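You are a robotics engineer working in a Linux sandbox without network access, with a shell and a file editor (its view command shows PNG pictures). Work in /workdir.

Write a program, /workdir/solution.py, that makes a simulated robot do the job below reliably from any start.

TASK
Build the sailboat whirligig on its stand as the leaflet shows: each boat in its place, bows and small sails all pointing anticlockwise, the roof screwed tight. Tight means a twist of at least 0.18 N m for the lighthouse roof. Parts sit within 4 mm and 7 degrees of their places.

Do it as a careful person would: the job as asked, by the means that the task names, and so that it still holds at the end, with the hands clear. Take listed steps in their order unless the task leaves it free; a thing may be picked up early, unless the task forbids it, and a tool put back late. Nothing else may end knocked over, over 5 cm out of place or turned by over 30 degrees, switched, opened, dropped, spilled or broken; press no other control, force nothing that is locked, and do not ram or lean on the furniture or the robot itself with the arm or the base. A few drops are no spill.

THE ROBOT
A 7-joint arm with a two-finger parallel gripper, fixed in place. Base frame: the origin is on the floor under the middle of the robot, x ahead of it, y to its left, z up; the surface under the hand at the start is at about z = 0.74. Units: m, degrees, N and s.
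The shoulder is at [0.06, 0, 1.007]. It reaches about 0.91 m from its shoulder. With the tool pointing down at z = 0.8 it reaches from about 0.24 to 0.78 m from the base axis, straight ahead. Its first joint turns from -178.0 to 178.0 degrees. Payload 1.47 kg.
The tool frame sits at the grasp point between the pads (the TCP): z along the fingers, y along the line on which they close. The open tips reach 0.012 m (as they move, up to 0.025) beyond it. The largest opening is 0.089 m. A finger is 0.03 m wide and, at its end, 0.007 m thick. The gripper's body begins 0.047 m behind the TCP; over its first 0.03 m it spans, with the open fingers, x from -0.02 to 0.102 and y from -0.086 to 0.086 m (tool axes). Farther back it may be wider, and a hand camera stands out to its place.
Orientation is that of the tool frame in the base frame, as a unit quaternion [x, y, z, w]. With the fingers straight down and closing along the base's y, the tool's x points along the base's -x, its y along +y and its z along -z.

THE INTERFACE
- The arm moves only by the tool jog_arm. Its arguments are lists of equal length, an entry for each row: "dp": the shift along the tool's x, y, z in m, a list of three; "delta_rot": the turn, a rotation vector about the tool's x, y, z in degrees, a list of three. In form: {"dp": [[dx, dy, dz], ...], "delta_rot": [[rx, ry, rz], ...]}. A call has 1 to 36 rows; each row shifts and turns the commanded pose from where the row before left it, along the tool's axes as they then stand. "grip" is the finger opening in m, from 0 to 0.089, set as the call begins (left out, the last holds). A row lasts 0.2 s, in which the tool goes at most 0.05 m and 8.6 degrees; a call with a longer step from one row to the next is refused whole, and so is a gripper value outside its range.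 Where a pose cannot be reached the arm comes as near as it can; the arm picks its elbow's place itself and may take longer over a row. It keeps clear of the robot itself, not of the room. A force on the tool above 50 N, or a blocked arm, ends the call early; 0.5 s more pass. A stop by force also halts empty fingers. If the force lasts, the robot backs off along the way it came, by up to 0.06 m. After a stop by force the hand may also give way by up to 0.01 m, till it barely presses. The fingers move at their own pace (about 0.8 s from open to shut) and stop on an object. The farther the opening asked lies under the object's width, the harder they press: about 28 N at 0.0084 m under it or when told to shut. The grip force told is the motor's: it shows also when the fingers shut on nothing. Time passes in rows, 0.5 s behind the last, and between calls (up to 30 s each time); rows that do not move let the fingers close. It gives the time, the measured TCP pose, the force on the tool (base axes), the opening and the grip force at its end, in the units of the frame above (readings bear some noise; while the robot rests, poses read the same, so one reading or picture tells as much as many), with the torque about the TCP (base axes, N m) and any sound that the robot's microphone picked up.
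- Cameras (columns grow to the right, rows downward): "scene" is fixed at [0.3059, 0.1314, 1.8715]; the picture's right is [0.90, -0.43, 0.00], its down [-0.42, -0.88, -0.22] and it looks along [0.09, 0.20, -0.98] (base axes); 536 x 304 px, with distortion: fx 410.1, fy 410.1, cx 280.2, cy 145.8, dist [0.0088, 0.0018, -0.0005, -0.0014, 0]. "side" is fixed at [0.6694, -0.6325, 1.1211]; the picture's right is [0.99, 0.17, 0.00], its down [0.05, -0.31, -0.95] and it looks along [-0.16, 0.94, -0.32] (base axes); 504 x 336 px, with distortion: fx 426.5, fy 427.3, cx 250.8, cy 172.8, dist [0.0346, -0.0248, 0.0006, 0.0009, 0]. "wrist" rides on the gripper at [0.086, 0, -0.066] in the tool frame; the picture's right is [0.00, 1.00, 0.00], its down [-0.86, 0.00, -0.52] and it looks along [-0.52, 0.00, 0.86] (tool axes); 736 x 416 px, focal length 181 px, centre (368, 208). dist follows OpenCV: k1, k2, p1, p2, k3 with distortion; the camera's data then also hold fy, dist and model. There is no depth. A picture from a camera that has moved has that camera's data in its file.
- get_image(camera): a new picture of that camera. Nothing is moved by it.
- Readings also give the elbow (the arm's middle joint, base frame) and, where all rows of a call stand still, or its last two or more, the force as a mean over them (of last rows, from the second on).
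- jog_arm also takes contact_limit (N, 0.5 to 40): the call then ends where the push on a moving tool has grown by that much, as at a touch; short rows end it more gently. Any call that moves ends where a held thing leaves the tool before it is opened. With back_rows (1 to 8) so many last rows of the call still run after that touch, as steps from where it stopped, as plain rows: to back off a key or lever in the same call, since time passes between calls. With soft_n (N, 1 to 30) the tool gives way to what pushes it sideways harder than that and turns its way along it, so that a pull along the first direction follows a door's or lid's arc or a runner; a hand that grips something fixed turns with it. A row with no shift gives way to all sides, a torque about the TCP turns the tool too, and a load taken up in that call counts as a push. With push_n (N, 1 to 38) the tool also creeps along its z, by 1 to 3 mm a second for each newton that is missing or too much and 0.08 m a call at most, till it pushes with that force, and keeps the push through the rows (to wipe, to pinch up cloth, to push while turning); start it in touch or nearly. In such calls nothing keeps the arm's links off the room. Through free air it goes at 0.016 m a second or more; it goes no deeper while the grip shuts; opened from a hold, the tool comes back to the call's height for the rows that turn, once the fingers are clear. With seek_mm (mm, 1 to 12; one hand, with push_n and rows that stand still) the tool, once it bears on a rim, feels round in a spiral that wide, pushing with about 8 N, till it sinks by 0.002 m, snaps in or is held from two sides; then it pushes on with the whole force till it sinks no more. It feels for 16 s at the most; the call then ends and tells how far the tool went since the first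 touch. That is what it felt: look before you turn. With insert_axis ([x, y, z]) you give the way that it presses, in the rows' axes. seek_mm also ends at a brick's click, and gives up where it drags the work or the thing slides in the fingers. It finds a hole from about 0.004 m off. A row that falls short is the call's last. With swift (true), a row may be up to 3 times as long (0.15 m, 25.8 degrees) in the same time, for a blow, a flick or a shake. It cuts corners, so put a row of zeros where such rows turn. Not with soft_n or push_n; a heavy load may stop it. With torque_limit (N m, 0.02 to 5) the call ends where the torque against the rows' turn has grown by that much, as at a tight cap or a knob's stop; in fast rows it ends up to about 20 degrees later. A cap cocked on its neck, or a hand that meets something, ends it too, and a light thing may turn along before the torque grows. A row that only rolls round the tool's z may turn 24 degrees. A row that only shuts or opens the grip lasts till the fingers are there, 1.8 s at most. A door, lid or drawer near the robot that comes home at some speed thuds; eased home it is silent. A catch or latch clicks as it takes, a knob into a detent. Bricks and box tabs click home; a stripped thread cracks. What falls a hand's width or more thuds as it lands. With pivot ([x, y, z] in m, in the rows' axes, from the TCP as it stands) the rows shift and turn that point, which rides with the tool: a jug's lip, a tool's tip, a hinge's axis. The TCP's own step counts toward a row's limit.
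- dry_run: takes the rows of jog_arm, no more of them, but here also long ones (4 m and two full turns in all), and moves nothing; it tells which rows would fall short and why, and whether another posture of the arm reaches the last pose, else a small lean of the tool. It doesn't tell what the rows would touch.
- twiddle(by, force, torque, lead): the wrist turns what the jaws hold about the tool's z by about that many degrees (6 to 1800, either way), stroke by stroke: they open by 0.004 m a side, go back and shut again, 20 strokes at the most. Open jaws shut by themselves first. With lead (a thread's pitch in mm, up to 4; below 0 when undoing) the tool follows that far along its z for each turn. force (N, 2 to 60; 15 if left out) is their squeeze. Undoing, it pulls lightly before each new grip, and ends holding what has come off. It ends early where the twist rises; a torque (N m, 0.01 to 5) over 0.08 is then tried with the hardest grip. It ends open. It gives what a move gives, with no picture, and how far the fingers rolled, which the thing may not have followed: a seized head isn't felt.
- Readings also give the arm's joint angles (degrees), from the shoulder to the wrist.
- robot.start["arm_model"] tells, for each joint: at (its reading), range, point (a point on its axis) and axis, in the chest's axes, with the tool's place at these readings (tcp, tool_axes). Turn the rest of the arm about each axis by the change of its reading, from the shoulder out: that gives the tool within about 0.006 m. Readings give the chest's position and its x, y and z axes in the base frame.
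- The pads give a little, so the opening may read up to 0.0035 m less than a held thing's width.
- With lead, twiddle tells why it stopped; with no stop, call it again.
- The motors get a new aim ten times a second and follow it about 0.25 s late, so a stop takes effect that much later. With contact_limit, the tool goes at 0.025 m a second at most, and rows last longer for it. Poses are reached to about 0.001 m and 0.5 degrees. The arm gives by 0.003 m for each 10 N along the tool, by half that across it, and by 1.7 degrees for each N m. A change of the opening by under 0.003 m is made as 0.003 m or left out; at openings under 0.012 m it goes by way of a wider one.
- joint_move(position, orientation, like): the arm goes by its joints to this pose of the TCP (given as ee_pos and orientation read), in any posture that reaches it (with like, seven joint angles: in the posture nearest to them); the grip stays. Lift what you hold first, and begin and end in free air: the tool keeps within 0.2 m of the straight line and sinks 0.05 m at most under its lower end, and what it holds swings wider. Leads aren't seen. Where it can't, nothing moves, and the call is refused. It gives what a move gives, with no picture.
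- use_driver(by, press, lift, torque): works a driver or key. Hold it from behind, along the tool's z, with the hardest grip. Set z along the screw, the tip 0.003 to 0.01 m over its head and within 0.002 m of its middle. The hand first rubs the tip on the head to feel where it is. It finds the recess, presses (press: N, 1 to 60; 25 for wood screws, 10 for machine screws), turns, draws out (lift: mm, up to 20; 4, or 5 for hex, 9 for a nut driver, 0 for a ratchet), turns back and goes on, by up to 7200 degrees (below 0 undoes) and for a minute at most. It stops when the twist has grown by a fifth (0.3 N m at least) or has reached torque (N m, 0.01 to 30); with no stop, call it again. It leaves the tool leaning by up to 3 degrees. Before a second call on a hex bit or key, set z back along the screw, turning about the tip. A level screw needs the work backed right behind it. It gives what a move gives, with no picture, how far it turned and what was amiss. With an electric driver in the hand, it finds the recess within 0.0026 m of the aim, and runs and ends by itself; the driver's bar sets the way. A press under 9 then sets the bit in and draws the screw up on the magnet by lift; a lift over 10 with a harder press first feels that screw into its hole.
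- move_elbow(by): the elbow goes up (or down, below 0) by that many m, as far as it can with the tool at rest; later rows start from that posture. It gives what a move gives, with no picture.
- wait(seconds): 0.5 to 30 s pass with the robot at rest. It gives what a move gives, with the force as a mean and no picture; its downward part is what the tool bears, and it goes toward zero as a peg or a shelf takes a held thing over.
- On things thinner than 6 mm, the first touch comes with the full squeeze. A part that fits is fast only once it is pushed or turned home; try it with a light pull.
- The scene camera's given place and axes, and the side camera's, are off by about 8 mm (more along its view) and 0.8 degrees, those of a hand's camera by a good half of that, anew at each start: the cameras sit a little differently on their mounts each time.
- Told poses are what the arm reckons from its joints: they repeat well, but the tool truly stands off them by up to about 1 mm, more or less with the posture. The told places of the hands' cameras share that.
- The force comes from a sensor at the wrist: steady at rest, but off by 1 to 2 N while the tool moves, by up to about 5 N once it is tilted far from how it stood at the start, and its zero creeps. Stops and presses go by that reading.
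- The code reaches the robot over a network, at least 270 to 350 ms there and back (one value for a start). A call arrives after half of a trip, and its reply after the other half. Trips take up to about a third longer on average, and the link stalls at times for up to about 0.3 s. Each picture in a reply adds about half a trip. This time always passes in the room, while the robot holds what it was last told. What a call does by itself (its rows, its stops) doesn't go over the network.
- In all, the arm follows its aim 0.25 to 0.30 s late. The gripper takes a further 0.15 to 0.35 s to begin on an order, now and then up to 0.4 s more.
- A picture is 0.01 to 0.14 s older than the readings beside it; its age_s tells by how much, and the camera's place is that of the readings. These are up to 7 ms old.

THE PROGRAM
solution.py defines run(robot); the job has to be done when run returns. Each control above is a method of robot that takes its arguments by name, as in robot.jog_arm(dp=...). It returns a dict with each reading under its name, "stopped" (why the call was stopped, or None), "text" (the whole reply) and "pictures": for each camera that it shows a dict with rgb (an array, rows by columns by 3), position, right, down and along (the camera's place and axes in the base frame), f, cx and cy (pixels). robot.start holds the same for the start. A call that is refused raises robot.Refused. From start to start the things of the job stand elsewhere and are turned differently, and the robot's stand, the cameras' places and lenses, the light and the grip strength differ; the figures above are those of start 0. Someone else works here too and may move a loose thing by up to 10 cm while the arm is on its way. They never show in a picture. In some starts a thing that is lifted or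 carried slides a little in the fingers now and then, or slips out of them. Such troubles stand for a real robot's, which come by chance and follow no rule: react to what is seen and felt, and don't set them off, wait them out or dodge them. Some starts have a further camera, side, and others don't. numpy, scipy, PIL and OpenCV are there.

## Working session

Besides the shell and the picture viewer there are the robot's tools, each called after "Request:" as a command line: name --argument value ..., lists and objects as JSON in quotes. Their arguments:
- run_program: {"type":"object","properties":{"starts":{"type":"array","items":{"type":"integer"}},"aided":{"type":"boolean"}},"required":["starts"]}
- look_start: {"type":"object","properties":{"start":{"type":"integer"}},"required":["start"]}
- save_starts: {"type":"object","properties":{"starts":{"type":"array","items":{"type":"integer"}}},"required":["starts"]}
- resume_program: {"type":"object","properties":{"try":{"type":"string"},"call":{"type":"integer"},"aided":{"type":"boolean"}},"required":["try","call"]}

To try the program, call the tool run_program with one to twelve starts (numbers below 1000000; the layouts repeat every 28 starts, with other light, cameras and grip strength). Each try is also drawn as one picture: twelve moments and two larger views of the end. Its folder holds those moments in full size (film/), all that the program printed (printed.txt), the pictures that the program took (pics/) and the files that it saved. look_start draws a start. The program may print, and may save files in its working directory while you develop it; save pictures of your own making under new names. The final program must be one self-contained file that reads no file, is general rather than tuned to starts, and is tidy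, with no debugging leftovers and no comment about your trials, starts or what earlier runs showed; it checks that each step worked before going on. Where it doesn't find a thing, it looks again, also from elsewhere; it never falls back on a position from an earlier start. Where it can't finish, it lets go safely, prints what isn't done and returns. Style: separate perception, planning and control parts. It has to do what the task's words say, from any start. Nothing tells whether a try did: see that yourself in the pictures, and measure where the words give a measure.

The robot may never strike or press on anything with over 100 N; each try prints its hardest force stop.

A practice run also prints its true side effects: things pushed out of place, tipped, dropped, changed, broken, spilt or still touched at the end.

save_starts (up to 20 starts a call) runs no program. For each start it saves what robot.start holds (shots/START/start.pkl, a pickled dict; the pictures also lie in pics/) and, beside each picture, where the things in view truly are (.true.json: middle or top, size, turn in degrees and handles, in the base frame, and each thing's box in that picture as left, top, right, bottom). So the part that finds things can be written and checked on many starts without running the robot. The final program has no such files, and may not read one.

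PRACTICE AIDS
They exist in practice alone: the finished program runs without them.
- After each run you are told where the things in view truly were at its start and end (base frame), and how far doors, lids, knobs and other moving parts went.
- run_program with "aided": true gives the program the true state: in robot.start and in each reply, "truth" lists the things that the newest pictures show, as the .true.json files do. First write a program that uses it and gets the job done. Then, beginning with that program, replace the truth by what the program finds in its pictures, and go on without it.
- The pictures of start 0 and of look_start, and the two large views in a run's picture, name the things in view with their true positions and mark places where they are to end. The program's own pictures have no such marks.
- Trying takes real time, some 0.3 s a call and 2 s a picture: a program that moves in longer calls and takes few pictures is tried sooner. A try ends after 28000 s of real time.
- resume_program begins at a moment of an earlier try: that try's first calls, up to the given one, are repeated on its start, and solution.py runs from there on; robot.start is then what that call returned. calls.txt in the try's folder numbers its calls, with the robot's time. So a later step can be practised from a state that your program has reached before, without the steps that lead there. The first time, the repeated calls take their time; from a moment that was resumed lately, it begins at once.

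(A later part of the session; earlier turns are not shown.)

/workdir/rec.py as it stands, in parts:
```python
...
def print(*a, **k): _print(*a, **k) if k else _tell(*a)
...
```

View /workdir/v/a.png

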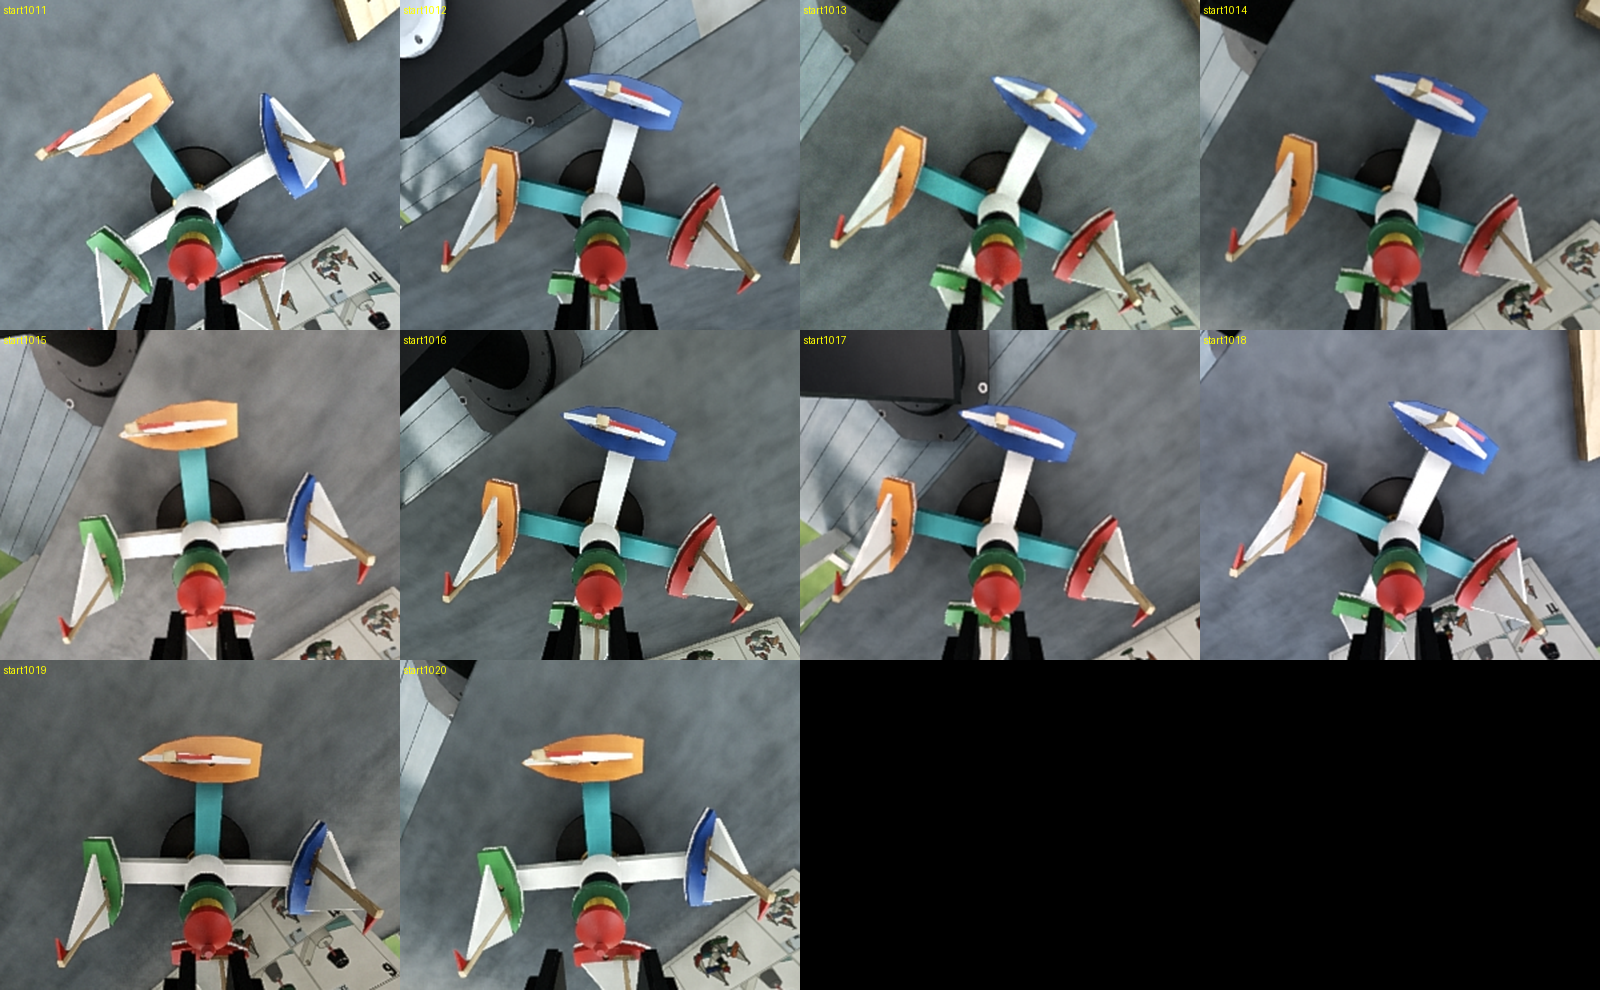

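```bash
cd /workdir && cp solution.py solution_v7.txt && cat src/50_arm.py
```

```text
# ======================================================================================
# Control
# ======================================================================================

def hexagonal_grid(spacing, size):
    """Points (x, y) round the origin."""
    return [spacing * np.array([i + j / 2, j * np.sqrt(3) / 2]) for i, j in product(range(-size, size + 1), repeat=2)]


class Arm:
    """Moves the hand and reads its senses. Each move starts from the pose last read."""

    MAX_ROWS = 36

    def __init__(self, robot):
        self.robot, self.camera = robot, HandCamera()
        self._read(robot.start)
        self.opening_asked = self.opening

    def _read(self, reply):
        self.tool = make_pose(Rotation.from_quat(reply["orientation"]).as_matrix(), reply["ee_pos"])
        self.opening, self.angles = reply["gripper_width"], np.array(reply["joint angles"])
        self.force = np.array(reply["force"])

    def _order(self, control, **arguments):
        """Calls one of the robot's controls; gives the reason if it is stopped."""
        try:
            reply = control(**arguments)
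        except self.robot.Refused as refusal:
            raise Trouble(f"the robot refused a move ({refusal})") from refusal
        self._read(reply)
        return reply.get("stopped")

    def look(self):
        view = View(self.robot.get_image(camera="wrist")["pictures"]["wrist"], self.camera, self.opening)
        self.tool = view.tool
        return view

    def _jog(self, poses, step=0.04, pause=1, **options):
        """Goes through the poses in straight lines; gives the reason if it is stopped on the way."""
        rows = []
        for start, end in zip([self.tool] + poses, poses):
            offset, rotation = end[:3, 3] - start[:3, 3], rotation_between(start, end)
            count = int(max(np.linalg.norm(offset) / step, np.linalg.norm(rotation) / 8)) + 1
            for done in np.arange(count) / count:
                axes = start[:3, :3] @ Rotation.from_rotvec(done * rotation, degrees=True).as_matrix()
                rows.append(np.r_[offset @ axes, rotation] / count)
        rows = np.array(rows + [np.zeros(6)] * pause)
        for chunk in np.array_split(rows, -(-len(rows) // self.MAX_ROWS)):
            stopped = self._order(self.robot.jog_arm, dp=chunk[:, :3].tolist(), delta_rot=chunk[:, 3:].tolist(),
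                                  **options)
            if stopped:
                return stopped
        return None

    def move(self, poses, step=0.04):
        """Goes through the poses in free air."""
        stopped = self._jog(poses, step)
        if stopped or (poses and has_moved(self.tool, poses[-1], 0.012, 4)):
            raise Trouble(stopped or "the hand didn't get to where it was sent")

    def rise(self, height):
        self.move([shift(z=height) @ self.tool], step=0.02)

    def feel(self, pose, force=4, step=0.01):
        """Goes to a pose slowly; tells whether it touched something first."""
        stopped = self._jog([pose], step, contact_limit=force)
        if "as was asked" in (stopped or ""):
            return True
        if stopped or has_moved(self.tool, pose):
            raise Trouble(stopped or "the hand didn't get to where it was sent")
        return False

    def lower(self, height):
        """Goes straight down to a height, the last of the way very gently, unless it touches first."""
        goal = shift(z=height - self.tool[2, 3]) @ self.tool
        if not self.feel(shift(z=0.013) @ goal):
            self.feel(goal, 3, 2 * MM)

    def drag(self, pose, step):
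        """Goes down to a pose till the tips press lightly on something, and then sideways by a step."""
        self.lower(pose[2, 3] - 2 * MM)
        pressing = shift(z=-MM) @ self.tool
        self.move([pressing, shift(*step) @ pressing], step=8 * MM)

    def rest(self):
        self._order(self.robot.wait, seconds=1)

    @property
    def jaws_empty(self):
        return self.opening < self.opening_asked + 2 * MM

    def set_jaws(self, opening):
        self.opening_asked = opening
        self._jog([], pause=2, grip=opening)

    def set_posture(self, tool, angles):
        """Goes to a pose by the joints; tells whether it got there."""
        try:
            return not self._order(self.robot.joint_move, position=tool[:3, 3].tolist(), like=angles.tolist(),
                                   orientation=Rotation.from_matrix(tool[:3, :3]).as_quat().tolist())
        except Trouble:
            return False

    @property
    def contorted(self):
        return abs(self.angles[2]) > 75 or abs(self.angles[4]) > 120

    def raise_elbow(self):
        """Brings the elbow back up if it has wandered to the side."""
        if abs(self.angles[2]) > 30 and self.angles[1] > 12:
            self._order(self.robot.move_elbow, by=0.2)

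    def work_down(self, height):
        """Lowers a held part to a height, or as near to it as it will go.

        Where the part rubs, the hand gives way to the push. Where it stands on a ledge, the hand
        taps round the place where it got deepest, and ends there if nothing helps.
        """
        def pose_at(place, level):
            return shift(*place, level - start[2, 3]) @ start

        start, unloaded = self.tool, self.force
        place, deepest, ledge, untried, taps = np.zeros(2), np.zeros(2), np.inf, [], 0
        while self.feel(pose_at(place, height - 1.5 * MM), 3, 2 * MM):
            level, push, taps = self.tool[2, 3], (self.force - unloaded)[:2], taps + 1
            if level < ledge - 2.5 * MM:
                untried, taps = [step + place for step in hexagonal_grid(0.8 * MM, 6) if step.any()], 0
            if level < ledge - 0.6 * MM:
                deepest, ledge = place, level
            if level < height + 2 * MM or taps > 28:
                return
            if taps == 28:
                place = deepest
            elif np.linalg.norm(push) > 1.2 and taps % 2 == 0:
                place = (self.tool - start)[:2, 3] + (1.4 if taps % 4 else 0.7) * MM * unit(push)
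            else:
                place = untried.pop(np.argmin(np.linalg.norm(np.array(untried) - deepest, axis=1)))
            clear = min(level, ledge + 0.6 * MM) + 2 * MM
            self.move([shift(z=clear - level) @ self.tool, pose_at(place, clear)])

    def screw(self, torque):
        """Turns what is between the jaws by one turn at most and unwinds the wrist; tells whether it got tight."""
        wrist = self.angles[6]
        stopped = self._order(self.robot.twiddle, by=360, force=25, torque=torque, lead=1.25)
        self.move([self.tool @ turn("z", share * (wrist - self.angles[6])) for share in (0.5, 1.0)])
        return "torque asked" in (stopped or "")
```

```bash
cd /workdir && cat src/30_find.py
```

```text
def colour_match(body, views, others=()):
    """How much more of its colour the views show within a body's outline than round it."""
    sums, others = np.zeros(4), [other for other in others if other is not body]
    for view in views:
        free, likeness = view.free_of(others), view.likeness(body.kind.colour)
        inside, near, wide = (view.silhouette(body.shape, body.pose_in(view), grow) & free for grow in (0, 2, 5))
        sums += likeness[inside].sum(), inside.sum(), likeness[wide & ~near].sum(), (wide & ~near).sum()
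    return sums[0] / max(sums[1], 30) - 0.6 * sums[2] / max(sums[3], 30)


def evidence(body, views, others=()):
    """How well edges and colour bear a body out: about 0.7 where it is, 0.3 where it isn't."""
    return (support(body, views, others) + colour_match(body, views, others)) / 2


def nearest_views(views, body, count=3):
    """The views that show most of a body's edges from closest by."""
    def merit(view):
        return len(view.edges_of(body)[0]) / np.linalg.norm(view.pose[:3, 3] - body.middle) ** 2
    return sorted(views, key=merit, reverse=True)[:count]


class Map:
    """A square of the table seen from above, pieced together from several views."""

    def __init__(self, views, others, centre, half_side, cell=3 * MM):
        steps = np.arange(-half_side, half_side, cell)
        self.places = np.stack(np.meshgrid(centre[0] + steps, centre[1] + steps), -1)
        self.cell, self.views = cell, []
        for view in views:
            weight = view.free_of(others) * view.steepness ** 5 / (view.pose[2, 3] - TABLE_Z) ** 2
            self.views.append((view, np.float32(weight[..., None])))

    def blend(self, height, layers_of):
        """Lays image layers onto the plane at a height; the last layer tells what was seen at all."""
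        plane = shift(*self.places[0, 0], TABLE_Z + height) @ np.diag([self.cell, self.cell, 1, 1])
        total = 0.0
        for view, weight in self.views:
            lens = np.array([[view.focal, 0, view.centre[0]], [0, view.focal, view.centre[1]], [0, 0, 1]])
            homography = lens @ (inverse(view.pose) @ plane)[:3, [0, 1, 3]]
            total = total + cv2.warpPerspective(np.dstack([layers_of(view) * weight, weight]), homography,
                                                self.places.shape[:2], flags=cv2.WARP_INVERSE_MAP + cv2.INTER_LINEAR)
        return total / (total[..., -1:] + 1e-3)

    def colours(self, height, *names):
        return self.blend(height, lambda view: np.dstack([view.likeness(name) for name in names]))

    def within(self, points):
        """Which cells lie within the convex outline of some points."""
        cells = ((points[:, :2] - self.places[0, 0]) / self.cell).round().astype(np.int32)
        return cv2.fillConvexPoly(np.zeros(self.places.shape[:2], np.uint8), cv2.convexHull(cells), 1)

    def stamp(self, solids, pose, half_side):
        """Which cells of a square round the origin the solids cover, seen from above."""
        half = int(half_side / self.cell)
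        covered = np.zeros((2 * half + 1,) * 2, np.uint8)
        for corners in solids:
            cells = half + apply(pose, corners)[:, :2] / self.cell
            cv2.fillConvexPoly(covered, cv2.convexHull((8 * cells).round().astype(np.int32)), 1, shift=3)
        return covered

    def matches(self, colour, height, template, yaws, count):
        """The best poses for a template, which gives for a yaw the cells within and round a thing."""
        own, table, _ = cv2.split(self.colours(height, colour, "table"))
        best, best_yaw = np.full(own.shape, -1.0), np.zeros(own.shape)
        for yaw in yaws:
            score = sum(cv2.filter2D(layer, -1, np.float32(cells / cells.sum()), borderType=cv2.BORDER_CONSTANT)
                        for layer, cells in zip((own, 0.7 * (table - own)), template(yaw)))
            best_yaw[score > best], best = yaw, np.maximum(score, best)
        for _ in range(count):
            index = np.unravel_index(best.argmax(), best.shape)
            if best[index] > 0.75:
                yield best[index], upright(*self.places[index], TABLE_Z, best_yaw[index])
            best[np.linalg.norm(self.places - self.places[index], axis=2) < 0.02] = -1

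    def likely_poses(self, kind):
        """Where a thing may stand upright."""
        centred = shift(*-kind.shape.middle[:2])
        base = max(kind.shape.corners, key=lambda corners: np.ptp(corners[:, :2], axis=0).prod())

        def template(yaw):
            inside = self.stamp(kind.shape.corners, turn("z", yaw) @ centred, kind.shape.extent + 0.02)
            away = cv2.distanceTransform(1 - inside, cv2.DIST_L2, 3) * self.cell
            return inside, (away > 3.5 * MM) & (away < 13 * MM)

        yaws = np.arange(0, max(kind.symmetry, 1), np.clip(0.6 / kind.shape.extent, 4, 15))
        height = base[:, 2].max() * (0.3 if kind.colour == "black" else 0.7)   # black tops shine
        for score, place in self.matches(kind.colour, height, template, yaws, 4):
            for yaw in (0, 180) if kind.symmetry == 360 else (0,):
                yield score, place @ turn("z", yaw) @ centred

    def patches(self, kind, allowed, count=5):
        """The middles of the largest patches of a kind's colour, at whatever height they show best."""
        heights = np.array([0.005, 0.025, 0.055, 0.09])
        blur = min(kind.shape.extent / 2, 0.018) / self.cell
        layers = np.array([cv2.GaussianBlur(self.colours(height, kind.colour)[..., 0] * allowed, (0, 0), blur)
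                           for height in heights])
        for _ in range(count):
            level, *index = np.unravel_index(layers.argmax(), layers.shape)
            place = self.places[tuple(index)]
            if layers.max() > 0.08:
                yield np.r_[place, TABLE_Z + heights[level]]
            layers[:, np.linalg.norm(self.places - place, axis=2) < 0.06] = 0

    def leaflet_poses(self):
        """Where the leaflet may stand: a strip of print with the table before and beside it."""
        def strip(yaw, x0, x1, y0, y1):
            return self.stamp([np.array(list(product((x0, x1), (y0, y1), [0]))) * MM], turn("z", yaw), 0.27)

        def template(yaw):
            sides = strip(yaw, -30, 30, 225, 255) + strip(yaw, -30, 30, -255, -225)
            return strip(yaw, -8, 60, -215, 215), strip(yaw, -32, -14, -215, 215) + 3 * sides

        return self.matches("print", 0.0, template, np.arange(-90, 120, 3), 5)


def table_grey(views):
    """The colour that the views show most often before the robot: that of the table."""
    layers = Map(views, [], (0.5, 0.05), 0.45, 6 * MM).blend(0, lambda view: view.image)
    colours = np.log(layers[layers[..., 3] > 0.9, :3] + 1)
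    grey = np.median(colours, axis=0)
    for _ in range(10):
        weights = np.exp(-0.5 * (((colours - grey).mean(1) / 0.2) ** 2 + ((colours - grey).std(1) / 0.03) ** 2))
        grey = weights @ colours / weights.sum()
    return np.exp(grey).astype(np.float32)


def best_fit(body, starts, views, others=(), play=ON_TABLE, reaches=(4, 3, 2, 1.5), merit=support):
    """Fits a body from several starting poses and leaves it at the best; gives its merit there."""
    best = -1.0, body.pose
    for start in starts:
        body.pose = start
        fit([body], views, others, play, reaches)
        best = max(best, (merit(body, views, others), body.pose), key=itemgetter(0))
    body.pose = best[1]
    return best[0]


def ring_round(pose, distance):
    return [shift(*(turn("z", angle) @ shift(distance))[:3, 3]) @ pose for angle in range(0, 360, 60)]


def search(kind, views, others, centre, half_side):
    """Looks for a thing on the table round a point; gives the best match, or None."""
    area = Map(views, others, centre, half_side, np.clip(kind.shape.extent / 30, 3 * MM, 6 * MM))
    best = 0.0, None
    for score, pose in area.leaflet_poses() if kind is LEAFLET else area.likely_poses(kind):
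        body = Body(kind, pose)
        close = nearest_views(views, body)
        edges = best_fit(body, [pose], close, others, reaches=(6, 4, 3, 2, 1.5))
        if edges < 0.55 and kind.symmetry == 0:
            edges = best_fit(body, [body.pose] + ring_round(pose, 9 * MM), close, others)
        merit = score + 2 * edges + colour_match(body, close, others)
        if merit > max(best[0], 2.3):
            best = merit, body
    return best[1]


def outline_poses(kind, point, views, others, starts, may_tip):
    """Moves poses near a point until the part keeps within the patches of its colour; the best first."""
    random = np.random.default_rng(0)
    spots = [0.92 * (random.choice(kind.shape.skin, 60) - kind.shape.middle)]
    fields = [[view.colour_distance(kind.colour, others) for view in views]]
    for colour, mark in kind.marks:
        spots.append([mark - kind.shape.middle])
        fields.append([0.15 * np.minimum(view.colour_distance(colour, others), 6) for view in views])
    blocks = [other.shape.solids[0] @ inverse(other.pose) for other in others if other.kind is RACK]

    def score(rotations, middles):
        offsets = [np.einsum("nij,kj->nki", rotations.as_matrix(), points) for points in spots]
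        middles = middles + np.maximum(TABLE_Z + MM - middles[:, 2] - offsets[0][..., 2].min(1), 0)[:, None] * UP
        outside = [view.sample(view.project(middles[:, None] + points), field).mean(1)
                   for points, row in zip(offsets, fields) for view, field in zip(views, row)]
        sunk = [np.maximum(-((middles[:, None] + offsets[0]) @ planes[:, :3].T + planes[:, 3]).max(2), 0).mean(1)
                for planes in blocks]
        return sum(outside) / len(views) + 500 * sum(sunk) + 8 * middles[:, 2], middles

    rotations = Rotation.from_matrix([start[:3, :3] for start in starts])
    costs, middles = score(rotations, np.tile(point, (len(starts), 1)))
    for spread in np.geomspace(1, 0.05, 200):
        steps = random.normal(0, spread, (len(costs), 6)) * (random.random((len(costs), 6)) < 0.5)
        turned = Rotation.from_rotvec(0.3 * steps[:, :3] * (may_tip, may_tip, 1)) * rotations
        trial, moved = score(turned, middles + 0.02 * steps[:, 3:])
        better = trial < costs
        costs[better], middles[better], rotations[better] = trial[better], moved[better], turned[better]
    poses = []
    for index in np.argsort(costs):
        pose = make_pose(rotations[index].as_matrix(), middles[index]) @ shift(*-kind.shape.middle)
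        if all(has_moved(nearest_twin(kind, pose, other), other, 5 * MM, 10) for other in poses):
            poses.append(pose)
            yield pose


def lying_part(kind, point, views, others, last_seen=None):
    """The part in the pose, however tumbled, that best explains what is seen near a point."""
    def refined(pose):
        body = Body(kind, pose)
        fit([body], views, others, TUMBLED, (8, 6, 4, 3, 2, 1.5))
        body.pose = min(twins(kind, body.pose, 1), key=lambda twin: abs(twin[2, 1]))
        sunk = max(TABLE_Z - 2 * MM - kind.shape.bottom(body.pose), 0)
        return evidence(body, views, others) + 0.02 * body.pose[2, 2] - 20 * sunk, body

    sides = [turn("x", angle) for angle in (0, 180, 90, -90)] + [turn("y", angle) for angle in (90, -90)]
    groups = [[turn("z", yaw) @ side for yaw in range(0, 360, 12)] for side in sides]
    starts = list(islice(outline_poses(kind, point, views, others, sum(groups, []), True), 12))
    for group in groups:
        starts += islice(outline_poses(kind, point, views, others, group, False), 3)
    if last_seen is not None:
        starts.append(last_seen)
    merit, body = max(map(refined, starts), key=itemgetter(0))

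    steps = [shift(*step) for step in 6 * MM * np.vstack([np.eye(3), -np.eye(3)])]
    turns = sides + [turn("y", angle) for angle in (15, -15, 180)]
    changes = steps + [about(kind.shape.middle, change) for change in turns]
    changes += [about(kind.shape.middle, turn("z", 180)) @ shift(x * MM) for x in range(-9, 10, 3)]
    before = -1.0
    while merit > before + 0.02:
        before = merit
        poses = [body.pose @ change for change in changes]
        poses += [about(body.middle, turn("z", yaw)) @ body.pose for yaw in range(30, 360, 30)]
        merit, body = max((merit, body), *map(refined, poses), key=itemgetter(0))
    if tilt_of(body.pose) < 4 and body.pose[2, 3] < TABLE_Z + 4 * MM:
        best_fit(body, [upright(*body.pose[:2, 3], TABLE_Z, heading(body.pose))], views, others)
    return body


class Scene:
    """What is known to be where."""

    WORKSPACE = (0.45, 0.05), 0.8
    REACH = 0.85        # no part can be taken up from farther out
    HOME = 3.5 * MM     # a part that is seen no higher above its seat has gone home
    SEARCH_ORDER = [STAND, TEAL_ARM, *HULLS, RACK, WHITE_ARM, LEAFLET, BRASS_DISC, GALLERY, WHITE_TOWER,
                    ROOF, LANTERN, BLACK_TOWER]

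    def __init__(self):
        self.bodies = []
        self.held_as_seen = None
        self.last_seen = {}
        self.table = self.ground = np.zeros((0, 2), np.float32)
        self.clutter = np.zeros((0, 3))

    def the(self, kind):
        return next((body for body in self.bodies if body.kind is kind), None)

    def at(self, joint):
        return next((body for body in self.bodies if body.joint is joint), None)

    def riders(self, base):
        """All that a thing bears."""
        borne = [body for body in self.bodies if body.joint and body.joint.base is base.kind]
        return borne + [rider for body in borne for rider in self.riders(body)]

    def foundation(self, body):
        """The thing on the table that bears a body, or else the body itself."""
        return self.foundation(self.the(body.joint.base)) if body.joint else body

    def spare_sails(self):
        return [body for body in self.bodies if body.kind is SAIL and body.joint not in SAIL_JOINTS]

    @property
    def held(self):
        return next((body for body in self.bodies if body.held), None)

    def without(self, *bodies):
        return [body for body in self.bodies if body not in bodies]

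    def seat(self, joint):
        return self.the(joint.base).pose @ joint.offset

    def seats(self, joint):
        """All poses in which a part sits rightly at a joint; the rack takes a sail either way round."""
        seat = self.seat(joint)
        return [seat, seat @ turn("z", 180)] if joint.base is RACK else twins(joint.kind, seat)

    def missing(self):
        lacking = [kind for kind in self.SEARCH_ORDER if not self.the(kind)]
        return lacking + [SAIL] * (len(HULLS) - sum(body.kind is SAIL for body in self.bodies))

    def take_stock(self, views):
        """Looks for everything that isn't known yet."""
        for kind in self.missing():
            body = self.seated_part(kind, views) if kind is SAIL else search(kind, views, self.bodies, *self.WORKSPACE)
            if body:
                self.bodies.append(body)

    def seated_part(self, kind, views):
        """A part of a kind that is seen at a joint which isn't known to be taken, or None."""
        for joint in RACK_JOINTS + LEAFLET_JOINTS:
            base = self.the(joint.base)
            if joint.kind is kind and base and not self.at(joint) and (base.joint or not base.kind.grips):
                seats = self.seats(joint)[:2 if joint.base is RACK else 1]
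                probes = [Body(kind, seat) for seat in seats]
                close = nearest_views(views, probes[0], 4)
                for probe in probes:
                    fit([probe], close, self.bodies, ON_SEAT)
                merits = [evidence(probe, close, self.bodies) for probe in probes]
                if max(merits) > 0.42:
                    return Body(kind, seats[np.argmax(merits)], joint=joint)
        return None

    def calibrate(self, close, wide):
        """Finds how the camera sits, from close views all round the stand; tells whether they agree."""
        camera, stand, places = close[0].camera, self.the(STAND), []
        for view in close:
            starts = [stand.pose] + ring_round(stand.pose, 9 * MM)
            best_fit(stand, starts, [view], self.bodies, reaches=(6, 4, 3, 2, 1.5))
            places.append(stand.pose[:3, 3])
        stand.pose = upright(*np.mean(places, axis=0))
        camera.error[3:] += np.mean([(stand.pose[:3, 3] - place) @ view.pose[:3, :3]
                                     for view, place in zip(close, places)], axis=0)
        camera.correction = twist(camera.error)
        fit([stand], close, self.bodies, calibrate=True)
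        for body in self.without(stand, *self.spare_sails()):
            self.sight(body, nearest_views(close + wide, body, 4))
        self.bodies = self.without(*self.spare_sails())
        self.take_stock(close + wide)
        near = [body for body in self.without(*self.spare_sails())
                if gap(body.pose, stand.pose) < 0.4 and body.kind not in (LEAFLET, RACK)]
        fit(near, close, self.bodies, reaches=(3, 2, 1.5, 1.5), calibrate=True)
        return min(support(stand, [view], self.bodies) for view in close) > 0.5

    def map_table(self, views):
        """Finds the table's outline, and what lies on it that is no part of the kit.

        The floor may look like the table. So only the ground between the things found counts as safe.
        """
        footprints = np.vstack([body.skin for body in self.without(self.the(LEAFLET))])[:, :2]
        self.ground = cv2.convexHull(footprints.astype(np.float32))[:, 0]
        area = Map(views, self.bodies, *self.WORKSPACE, 5 * MM)
        grey, printed, seen = cv2.split(area.colours(0.0, "table", "print"))
        known = sum(area.within(apply(body.pose, np.vstack(body.shape.corners))) for body in self.bodies)
        bare = cv2.morphologyEx(np.uint8((grey > 0.6) & (printed < 0.5)), cv2.MORPH_OPEN, np.ones((5, 5)))
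        labels = cv2.connectedComponents(bare)[1]
        top = labels == np.bincount(labels[labels > 0]).argmax()
        self.table = cv2.convexHull(area.places[top].astype(np.float32))[:, 0]
        odd = (grey < 0.5) & (seen > 0.9) & (cv2.dilate(known, np.ones((9, 9))) == 0)
        odd = cv2.morphologyEx(np.uint8(odd), cv2.MORPH_OPEN, np.ones((5, 5)))[::2, ::2] > 0
        self.clutter = np.array([(x, y, TABLE_Z + z) for x, y in area.places[::2, ::2][odd]
                                 if inland(self.table, (x, y)) > 0.03 and radius((x, y)) > 0.35
                                 for z in (0.02, 0.05, 0.08)]).reshape(-1, 3)

    def sight(self, body, views):
        """Finds a thing again near where it was, with all that it bears; tells whether it did."""
        if body.joint:
            self.sight(self.foundation(body), views)
            return self.sight_closely(body, views) is not None
        if self.riders(body) or body.kind is STAND:
            return self.sight_together([body] + self.riders(body), views)
        others = self.without(body)
        again = Body(body.kind, body.pose)
        fit([again], views, others, reaches=(6, 4, 3, 2, 1.5))
        found = [again, not body.tumbled and search(body.kind, views, others, body.middle, 0.13 + body.shape.extent)]
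        merit, best = max(((evidence(match, views, others) + 0.03 * (match is again), match)
                           for match in found if match), key=itemgetter(0))
        if merit > 0.45:
            body.pose = nearest_twin(best.kind, best.pose, body.pose)
        return merit > 0.45

    def sight_together(self, parts, views):
        """Finds things again that move as one with the first of them."""
        shape, before, others = Shape(), parts[0].pose, self.without(*parts)
        for part in parts:
            shape.join(part.shape, inverse(before) @ part.pose)
        whole = Body(Kind("group", shape, parts[0].kind.colour), before)
        turns = any(part.kind.symmetry for part in parts)

        def starts():
            yield [before]
            yield ([whole.pose] + ring_round(before, 5 * MM) + ring_round(before, 11 * MM)
                   + [before @ turn("z", yaw) for yaw in (-4, 4, -8, 8, -12, 12) if turns])
            moved = search(parts[0].kind, views, others, parts[0].middle, 0.13 + parts[0].shape.extent)
            place = nearest_twin(moved.kind, moved.pose, before) if moved else before
            yield [whole.pose] + [place @ turn("z", yaw) for yaw in range(-42, 45, 6) if turns or yaw == 0]

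        for poses, enough in zip(starts(), (0.75, 0.6, 0.45)):
            if best_fit(whole, poses, views, others, (0, 0, 5 * turns, 8, 8, 0)) > enough:
                for part in parts:
                    part.pose = whole.pose @ inverse(before) @ part.pose
                return True
        return False

    def sight_closely(self, body, views):
        """Where exactly one part of a group is, or None. The group itself is left rigid."""
        probe, others = Body(body.kind, body.pose), self.without(body)
        starts, play = [body.pose], (0, 0, 0) + ON_SEAT[3:]
        if body.kind.symmetry:
            starts += [body.pose @ turn("z", yaw) for yaw in (-2, 2)]
            starts, play = starts + ring_round(body.pose, 2.5 * MM) + ring_round(body.pose, 5 * MM), ON_SEAT
        best_fit(probe, starts, views, others, play, (3, 2, 1.5, 1.5),
                 lambda *fitted: evidence(*fitted) - 7 * gap(probe.pose, body.pose))
        return probe.pose if support(probe, views, others) > 0.42 else None

    def sight_seat(self, joint, views):
        """Where exactly a part is to sit, or None if what bears it isn't seen."""
        base = self.the(joint.base)
        self.sight(self.foundation(base), views)
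        pose = self.sight_closely(base, views)
        return None if pose is None else pose @ joint.offset

    def sight_mounted(self, body, views):
        """How far above its seat a mounted part is seen to be, or None if it isn't seen there."""
        probe, others = Body(body.kind, body.pose), self.without(body)
        for rises in ((0, -5, 5, 10, 15), np.arange(20, body.joint.depth / MM + 10, 5)):
            best_fit(probe, [shift(z=rise * MM) @ body.pose for rise in rises], views, others, (1, 1, 2, 0.4, 0.4, 3))
            if evidence(probe, views, others) > 0.4:
                return probe.pose[2, 3] - body.pose[2, 3]
        return None

    def seize(self, body, view, hold):
        """Notes that the jaws have shut on a part, which centres it and squares it between them."""
        pose = inverse(view.tool) @ body.pose
        pinched = apply(hold, (0, 0, 0))
        meant = turn("y", rotation_between(inverse(pose), hold)[1]) @ inverse(hold)
        body.pose = shift(*(apply(pose, pinched) - apply(meant, pinched)) * (1, 0, 1)) @ meant
        body.held, body.joint = True, None
        self.held_as_seen = self.pose_in_hand([body.pose], view, IN_HAND)[1]
        return self.shows_held(view)

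    def shows_held(self, view):
        """Whether a view bears the held part out: by its edges, or where these are faint by its colour too."""
        others = self.without(self.held)
        return any(measure(probe, [view], others) > least for measure, least in ((support, 0.4), (evidence, 0.45))
                   for probe in (self.held, Body(self.held.kind, self.held_as_seen, held=True)))

    def pose_in_hand(self, starts, view, play):
        """The support and the pose of the held part, from the best of several starting poses."""
        probe = Body(self.held.kind, starts[0], held=True)
        return best_fit(probe, starts, [view], self.without(self.held), play, (3, 2, 1.5, 1.5)), probe.pose

    def follow_held(self, view):
        """Notes how the held part has moved between the pads.

        One view tells little about depth. So only the change since the jaws shut is trusted, and it
        is put down to a slide toward the tips unless another motion explains the picture far better.
        """
        body, before = self.held, self.held_as_seen
        merit, pose = self.pose_in_hand([before], view, SLIDING)
        if merit < 0.8 or has_moved(before, pose, 1.5 * MM, 2):
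            starts = [shift(z=z * MM) @ before for z in (0, 4, 8, 12, -5)]
            slid = self.pose_in_hand(starts, view, SLIDING)
            starts = [shift(x * MM) @ about((0, 0, 0.015), turn("y", angle)) @ start
                      for x, angle, start in product((0, -4, 4), (0, -10, 10), starts)]
            pushed = self.pose_in_hand(starts, view, IN_HAND)
            merit, pose = max((merit + 0.18, pose), (slid[0] + 0.12, slid[1]), pushed, key=itemgetter(0))
        if has_moved(before, pose, 1.5 * MM, 2):
            body.pose, self.held_as_seen = pose @ inverse(before) @ body.pose, pose

    def sight_held(self, view):
        """Finds the held part's place between the pads closely; tells whether it is seen there."""
        body = self.held
        edge_on = body.kind is SAIL and abs(body.pose[1, 1]) > 0.7
        if not edge_on:
            self.follow_held(view)
        fit([body], [view], self.bodies, (0, 0, 0, 1 if edge_on else 3, 1, 0), reaches=(3, 2, 1.5))
        return self.shows_held(view)

    def slide_held(self, distance):
        """Notes that the held part has slid toward its foot."""
        self.held.pose, self.held_as_seen = (pose @ shift(z=-distance) for pose in (self.held.pose, self.held_as_seen))

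    def forget(self, body, tool=None):
        """Notes that a part is no longer where it was; one that was held was lost at the tool."""
        self.last_seen[body.kind] = tool @ body.pose if body.held else body.pose
        self.bodies = self.without(body, *self.riders(body))

    def review(self, views):
        """Checks on all that is known, and forgets the parts that aren't where they were."""
        for body in sorted(self.without(self.the(LEAFLET)), key=lambda body: body.joint is not None):
            close = nearest_views(views, body, 4)
            if not body.joint:
                if not self.sight(body, close) and body.kind.grips:
                    self.forget(body)
            elif body.joint not in ROD_JOINTS and body in self.bodies:
                height = self.sight_mounted(body, close)
                if height is None:
                    self.forget(body)
                elif height > self.HOME:
                    body.checked = False

    def leads(self, kind, views):
        """Points over the table near which a missing part may be, the likeliest first."""
        for body in (self.seated_part(kind, views), search(kind, views, self.bodies, *self.WORKSPACE)):
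            if body and self.may_lie(body):
                yield body.middle
        area = Map(views, self.bodies, *self.WORKSPACE, 5 * MM)
        allowed = area.within(self.table) * (radius(area.places.T).T < self.REACH)
        if kind in self.last_seen:
            away = np.linalg.norm(area.places - apply(self.last_seen[kind], kind.shape.middle)[:2], axis=2)
            allowed = allowed * (ramp(away, 0.6, 0.1) + 0.6) / 1.6
        yield from area.patches(kind, np.float32(allowed))

    def may_lie(self, body):
        """Whether a part is within reach, and the table or a known thing is there to bear it."""
        gaps = [other.shape.distance(other.pose, body.skin) for other in self.bodies]
        gaps.append(body.skin[:, 2].min() - TABLE_Z)
        return inland(self.table, body.middle) > -0.02 and radius(body.middle) < self.REACH and min(gaps) < 0.01

    def make_out(self, kind, point, views):
        """Finds out from close views how a part near a point sits or lies; gives the evidence and the part."""
        self.sight(self.the(STAND), views)
        found = [self.seated_part(kind, views), lying_part(kind, point, views, self.bodies, self.last_seen.get(kind)),
                 kind is not SAIL and search(kind, views, self.bodies, point, 0.05 + 2 * kind.shape.extent)]
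        return max(((evidence(body, views, self.bodies) + 0.1 * bool(body.joint), body)
                    for body in found if body and self.may_lie(body)), key=itemgetter(0), default=(0.0, None))

    def add(self, body):
        """Notes a part that has been found again; what lies there is no clutter."""
        self.bodies.append(body)
        self.clutter = self.clutter[cdist(self.clutter[:, :2], body.skin[:, :2]).min(1) > 0.025]


def twins(kind, pose, step=15):
    """The poses in which a thing looks the same."""
    return [pose @ turn("z", yaw) for yaw in range(0, 360, kind.symmetry or step)]


def lookalikes(body):
    """The poses in which a body looks the same and has the same side up."""
    return twins(body.kind, body.pose) if abs(body.pose[2, 2]) > 0.999 else [body.pose]


def nearest_twin(kind, pose, model):
    relative = pose[:3, :3].T @ model[:3, :3]
    yaw = np.degrees(np.arctan2(relative[1, 0] - relative[0, 1], relative[0, 0] + relative[1, 1]))
    return pose @ turn("z", kind.symmetry * round(yaw / kind.symmetry) if kind.symmetry else yaw)
```

```bash
cd /workdir && head -5 runs/048_start1019/calls.txt; for s in 1016 1019 1020 1013; do echo == $s; python3 - <<E
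L=[l.split() for l in open('runs/048_start$s/calls.txt')]
run=0;last=None
for l in L:
    if not l[0].isdigit(): continue
    if l[3]=='get_image':
        if run>14: print('pic',last,'then',run,'moves till',l[0],l[1])
        run=0;last=l[0]
    else: run+=1
E
done; cat rec.py | head -70; cat lg.py
```

```text
1 2.5 s jog_arm
2 5.8 s joint_move
3 7.0 s jog_arm
4 11.7 s jog_arm
5 16.1 s jog_arm
== 1016
pic 47 then 18 moves till 66 201.1
pic 92 then 63 moves till 156 356.3
pic 186 then 15 moves till 202 458.0
pic 273 then 20 moves till 294 781.4
pic 391 then 69 moves till 461 1122.3
pic 461 then 80 moves till 542 1266.3
pic 605 then 16 moves till 622 1483.2
== 1019
pic 139 then 16 moves till 156 410.5
pic 228 then 20 moves till 249 732.9
pic 279 then 15 moves till 295 842.2
pic 325 then 63 moves till 389 1011.5
pic 402 then 69 moves till 472 1168.8
pic 472 then 81 moves till 554 1315.7
pic 648 then 69 moves till 718 1693.6
pic 718 then 81 moves till 800 1840.5
== 1020
pic 47 then 23 moves till 71 217.5
pic 171 then 19 moves till 191 497.9
pic 208 then 20 moves till 229 701.2
pic 344 then 69 moves till 414 1133.2
pic 414 then 81 moves till 496 1282.9
pic 561 then 69 moves till 631 1605.5
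pic 631 then 81 moves till 713 1753.0
== 1013
pic 47 then 51 moves till 99 257.0
pic 151 then 77 moves till 229 515.3
pic 340 then 53 moves till 394 881.6
pic 428 then 20 moves till 449 1120.3


# ---- development recorder
import pickle as _pk, time as _time, traceback as _tb
np.set_printoptions(suppress=True, precision=3, linewidth=200)
_JOINTS = [None] + RACK_JOINTS + LEAFLET_JOINTS; _OUT = open('trace.txt', 'w'); _TRUE = {}
_LOG = []; _B = []; _N = [0, 0.0]; _LAST = {}
def _snap():
    s = _B[0].scene
    return dict(bodies=[(b.kind.name, b.pose.copy(), b.held, _JOINTS.index(b.joint)) for b in s.bodies], error=_B[0].arm.camera.error.copy(), grey=_B[0].arm.camera.grey.copy(), table=s.table, ground=s.ground, clutter=s.clutter, seen=s.held_as_seen)
def _say(*a): _print('%4d %6.1f' % tuple(_N), *a, file=_OUT, flush=True)
import builtins; _print = builtins.print
def _tell(*a): _say(*a); _print('%4d' % _N[0], *a)
def _truth(T):
    for t in T or ():
        c = np.array(t['centre']); n = t['name']
        if 'sail' in n: continue
        if n in _TRUE and np.linalg.norm(c - _TRUE[n][0]) > 0.004 and not any(n.split()[0] == k.split()[0] and n.split()[-1] == k.split()[-1] for k in _TRUE[n][2] | _HANDLED): _tell('MOVED', n, _TRUE[n][0], c, _TRUE[n][1], t['yaw'], t['tilt'])
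        _TRUE[n] = c, t['yaw'], set()
    h = _B[0].scene.held
    if h:
        p = apply(_B[0].arm.tool @ h.pose, h.shape.middle); near = min(T or [], key=lambda t: np.linalg.norm(t['centre'] - p), default=None)
        if near and np.linalg.norm(near['centre'] - p) < 0.05: _say('   true held', near['name'], ((near['centre'] - p) @ _B[0].arm.tool[:3, :3] / MM).round(1), near['tilt'])
_HANDLED = set()
class _Robot:
    def __init__(s, r): s._r = r; s.start = r.start; s.Refused = r.Refused
    def __getattr__(s, n):
        def call(**kw):
            if _B[0].scene.held: _HANDLED.add(_B[0].scene.held.kind.name)
            rep = getattr(s._r, n)(**kw); _N[0] += 1; _N[1] = rep.get('time_s', _N[1])
            if n == 'get_image':
                _truth(rep.get('truth'))
                _LOG.append(dict(call=_N[0], opening=_B[0].arm.opening, stack=[f.name for f in _tb.extract_stack() if f.name[0] != '_' and f.name not in ('call', 'look', 'wrapped', 'run', '<module>')][-4:], truth=rep.get('truth'), pic={k: v for k, v in rep['pictures'][kw['camera']].items() if k != 'rgb'}, **_snap()))
            else:
                _LAST.update(rep)
                st = rep.get('stopped')
                if st and 'as much as was asked' not in st and n != 'twiddle': _tell('STOP', n, st)
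                if n != 'jog_arm' or (st and 'as much as was asked' not in st): _say('  .', n, st, np.round(rep['joint angles']).astype(int), rep['gripper_width'], rep['ee_pos'])
                extra = [l for l in rep['text'].split('\n') if l.split(':')[0] not in ('time_s', 'ee_pos', 'orientation', 'force', 'ft_torque', 'gripper_width', 'grasp_force', 'joint angles', 'elbow', 'chest position', 'chest axes', 'fingers rolled', 'strokes') and not l.startswith(('stopped', 'mean force', 'joints allow', 'stops so far', 'hardest press'))]
                if extra and n != 'move_elbow': _say('  !', extra)
            return rep
        return call
def _trace(cls, name, after):
    f = getattr(cls, name)
    def wrapped(self, *a, **k):
        before = {b: b.pose for b in _B[0].scene.bodies}
        r = f(self, *a, **k); after(self, a, r, before); return r
    setattr(cls, name, wrapped)
def _d(p, q): return '%s %s' % (((q - p)[:3, 3] / MM).round(1), np.degrees(Rotation.from_matrix(q[:3, :3] @ p[:3, :3].T).as_rotvec()).round(1))
_trace(Scene, 'sight', lambda s, a, r, B: len(a[1]) == 1 and _say(' sight', a[0].kind.name, r, _d(B[a[0]], a[0].pose), '%.2f %.2f' % (support(a[0], a[1], s.bodies), colour_match(a[0], a[1], s.bodies))))
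def _close(s, a, r, B):
    _say(' closely', a[0].kind.name, None if r is None else _d(a[0].pose, r) + ' %.2f' % support(Body(a[0].kind, r), a[1], s.without(a[0])))
_trace(Scene, 'sight_closely', _close)
_trace(Scene, 'sight_mounted', lambda s, a, r, B: _say(' mounted', a[0].kind.name, r if r is None else round(r / MM, 1), 'yaw %.1f' % heading(s.the(STAND).pose)))
_trace(Scene, 'seize', lambda s, a, r, B: _say(' seize', a[0].kind.name, r, 'off', _d(inverse(a[2]), inverse(a[1].tool) @ B[a[0]]), 'bias', _d(a[0].pose, s.held_as_seen), 'w', _B[0].arm.opening, 'tilt %.0f' % (180 - tilt_of(a[1].tool)), np.round(_B[0].arm.angles).astype(int)))
def _held(s, a, r, B):
    m, p = s.pose_in_hand([s.held_as_seen], a[0], IN_HAND); (_tell if has_moved(B[s.held], s.held.pose, 1.5 * MM, 1.5) else _say)(' held', r, _d(B[s.held], s.held.pose), 'free', _d(s.held_as_seen, p), '%.2f' % m, np.round(_B[0].arm.angles).astype(int))
_trace(Scene, 'sight_held', _held)
_trace(Planner, 'in_the_way', lambda s, a, r, B: _say('in the way', [k.kind.name for k in r], 'yaw', heading(s.scene.the(STAND).pose)))
_trace(Builder, 'get_bearings', lambda s, a, r, B: _say('cal', np.degrees(s.arm.camera.error[:3]), s.arm.camera.error[3:] / MM, [k.name for k in s.scene.missing()]))
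_trace(Builder, 'set_down', lambda s, a, r, B: _say('set down'))
def _made(s, a, r, B):
    m, r = r
    T = [t for e in _LOG[-4:] for t in e['truth'] or () if all(w in t['name'].split() for w in a[0].name.split())]
    t = min(T[::-1], key=lambda t: round(np.linalg.norm(t['centre'] - (r.middle if r else a[1])), 2), default=None)
    _say('made out', a[0].name, 'lead', a[1], '%.2f' % m, r and ('joint' if r.joint else '', r.middle, round(tilt_of(r.pose))), 'true', t and (t['centre'], t['tilt']))
_trace(Scene, 'make_out', _made)
_trace(Planner, 'dragging', lambda s, a, r, B: _tell('drag', a[0].kind.name, a[0].middle, round(tilt_of(a[0].pose)), r and (r[0][:3, 3], round(180 - tilt_of(r[0])), r[1])))
_trace(Arm, 'drag', lambda s, a, r, B: _say('dragged F', _LAST['force'], s.tool[:3, 3]))
_fe = Arm.feel; _TAPS = []
from dv import *
import json,sys,os
from PIL import Image
ALL={k.name:k for k in Scene.SEARCH_ORDER+[SAIL]}
LJ=[None]+RACK_JOINTS+LEAFLET_JOINTS
def rundir(r): return sorted(glob.glob('/workdir/runs/%s*'%r))[-1] if not os.path.isdir('/workdir/runs/'+r) else '/workdir/runs/'+r
class Run:
    def __init__(s,r):
        s.d=rundir(r);s.L=pickle.load(open(s.d+'/log.pkl','rb'));s.k=int(s.d.split('start')[1].split('_')[0]);s.E={e['call']:e for e in s.L if 'pic' in e}
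    def scene(s,e):
        S=Scene();S.table=e['table'];S.ground=e.get('ground',e['table']);S.clutter=e['clutter'];S.held_as_seen=e['seen']
        for n,p,h,m in e['bodies']:
            S.bodies.append(Body(ALL[n],p,h,LJ[m]))
        return S
    def after(s,c): return s.scene(next(e for e in s.L if e['call']>c or 'pic' not in e))
    def before(s,c): return s.scene(s.E[c])
    def cam(s,e=None):
        e=e or s.L[-1];c=HandCamera();c.error=e['error'].copy();c.correction=twist(c.error);c.grey=e['grey'];return c
    def view(s,c,cam=None):
        e=s.E[c];p=dict(e['pic']);p['rgb']=np.array(Image.open(sorted(glob.glob(s.d+'/pics/*_wrist.png'),key=lambda f:int(f.split('/')[-1].split('_')[0]))[1+list(s.E).index(c)]).convert('RGB'));v=View(p,cam or s.cam(),e['opening']);v.rgb=p['rgb'];return v
    def ls(s):
        for c,e in s.E.items(): print(c,'/'.join(e['stack']),[n for n,p,h,m in e['bodies'] if h])
```

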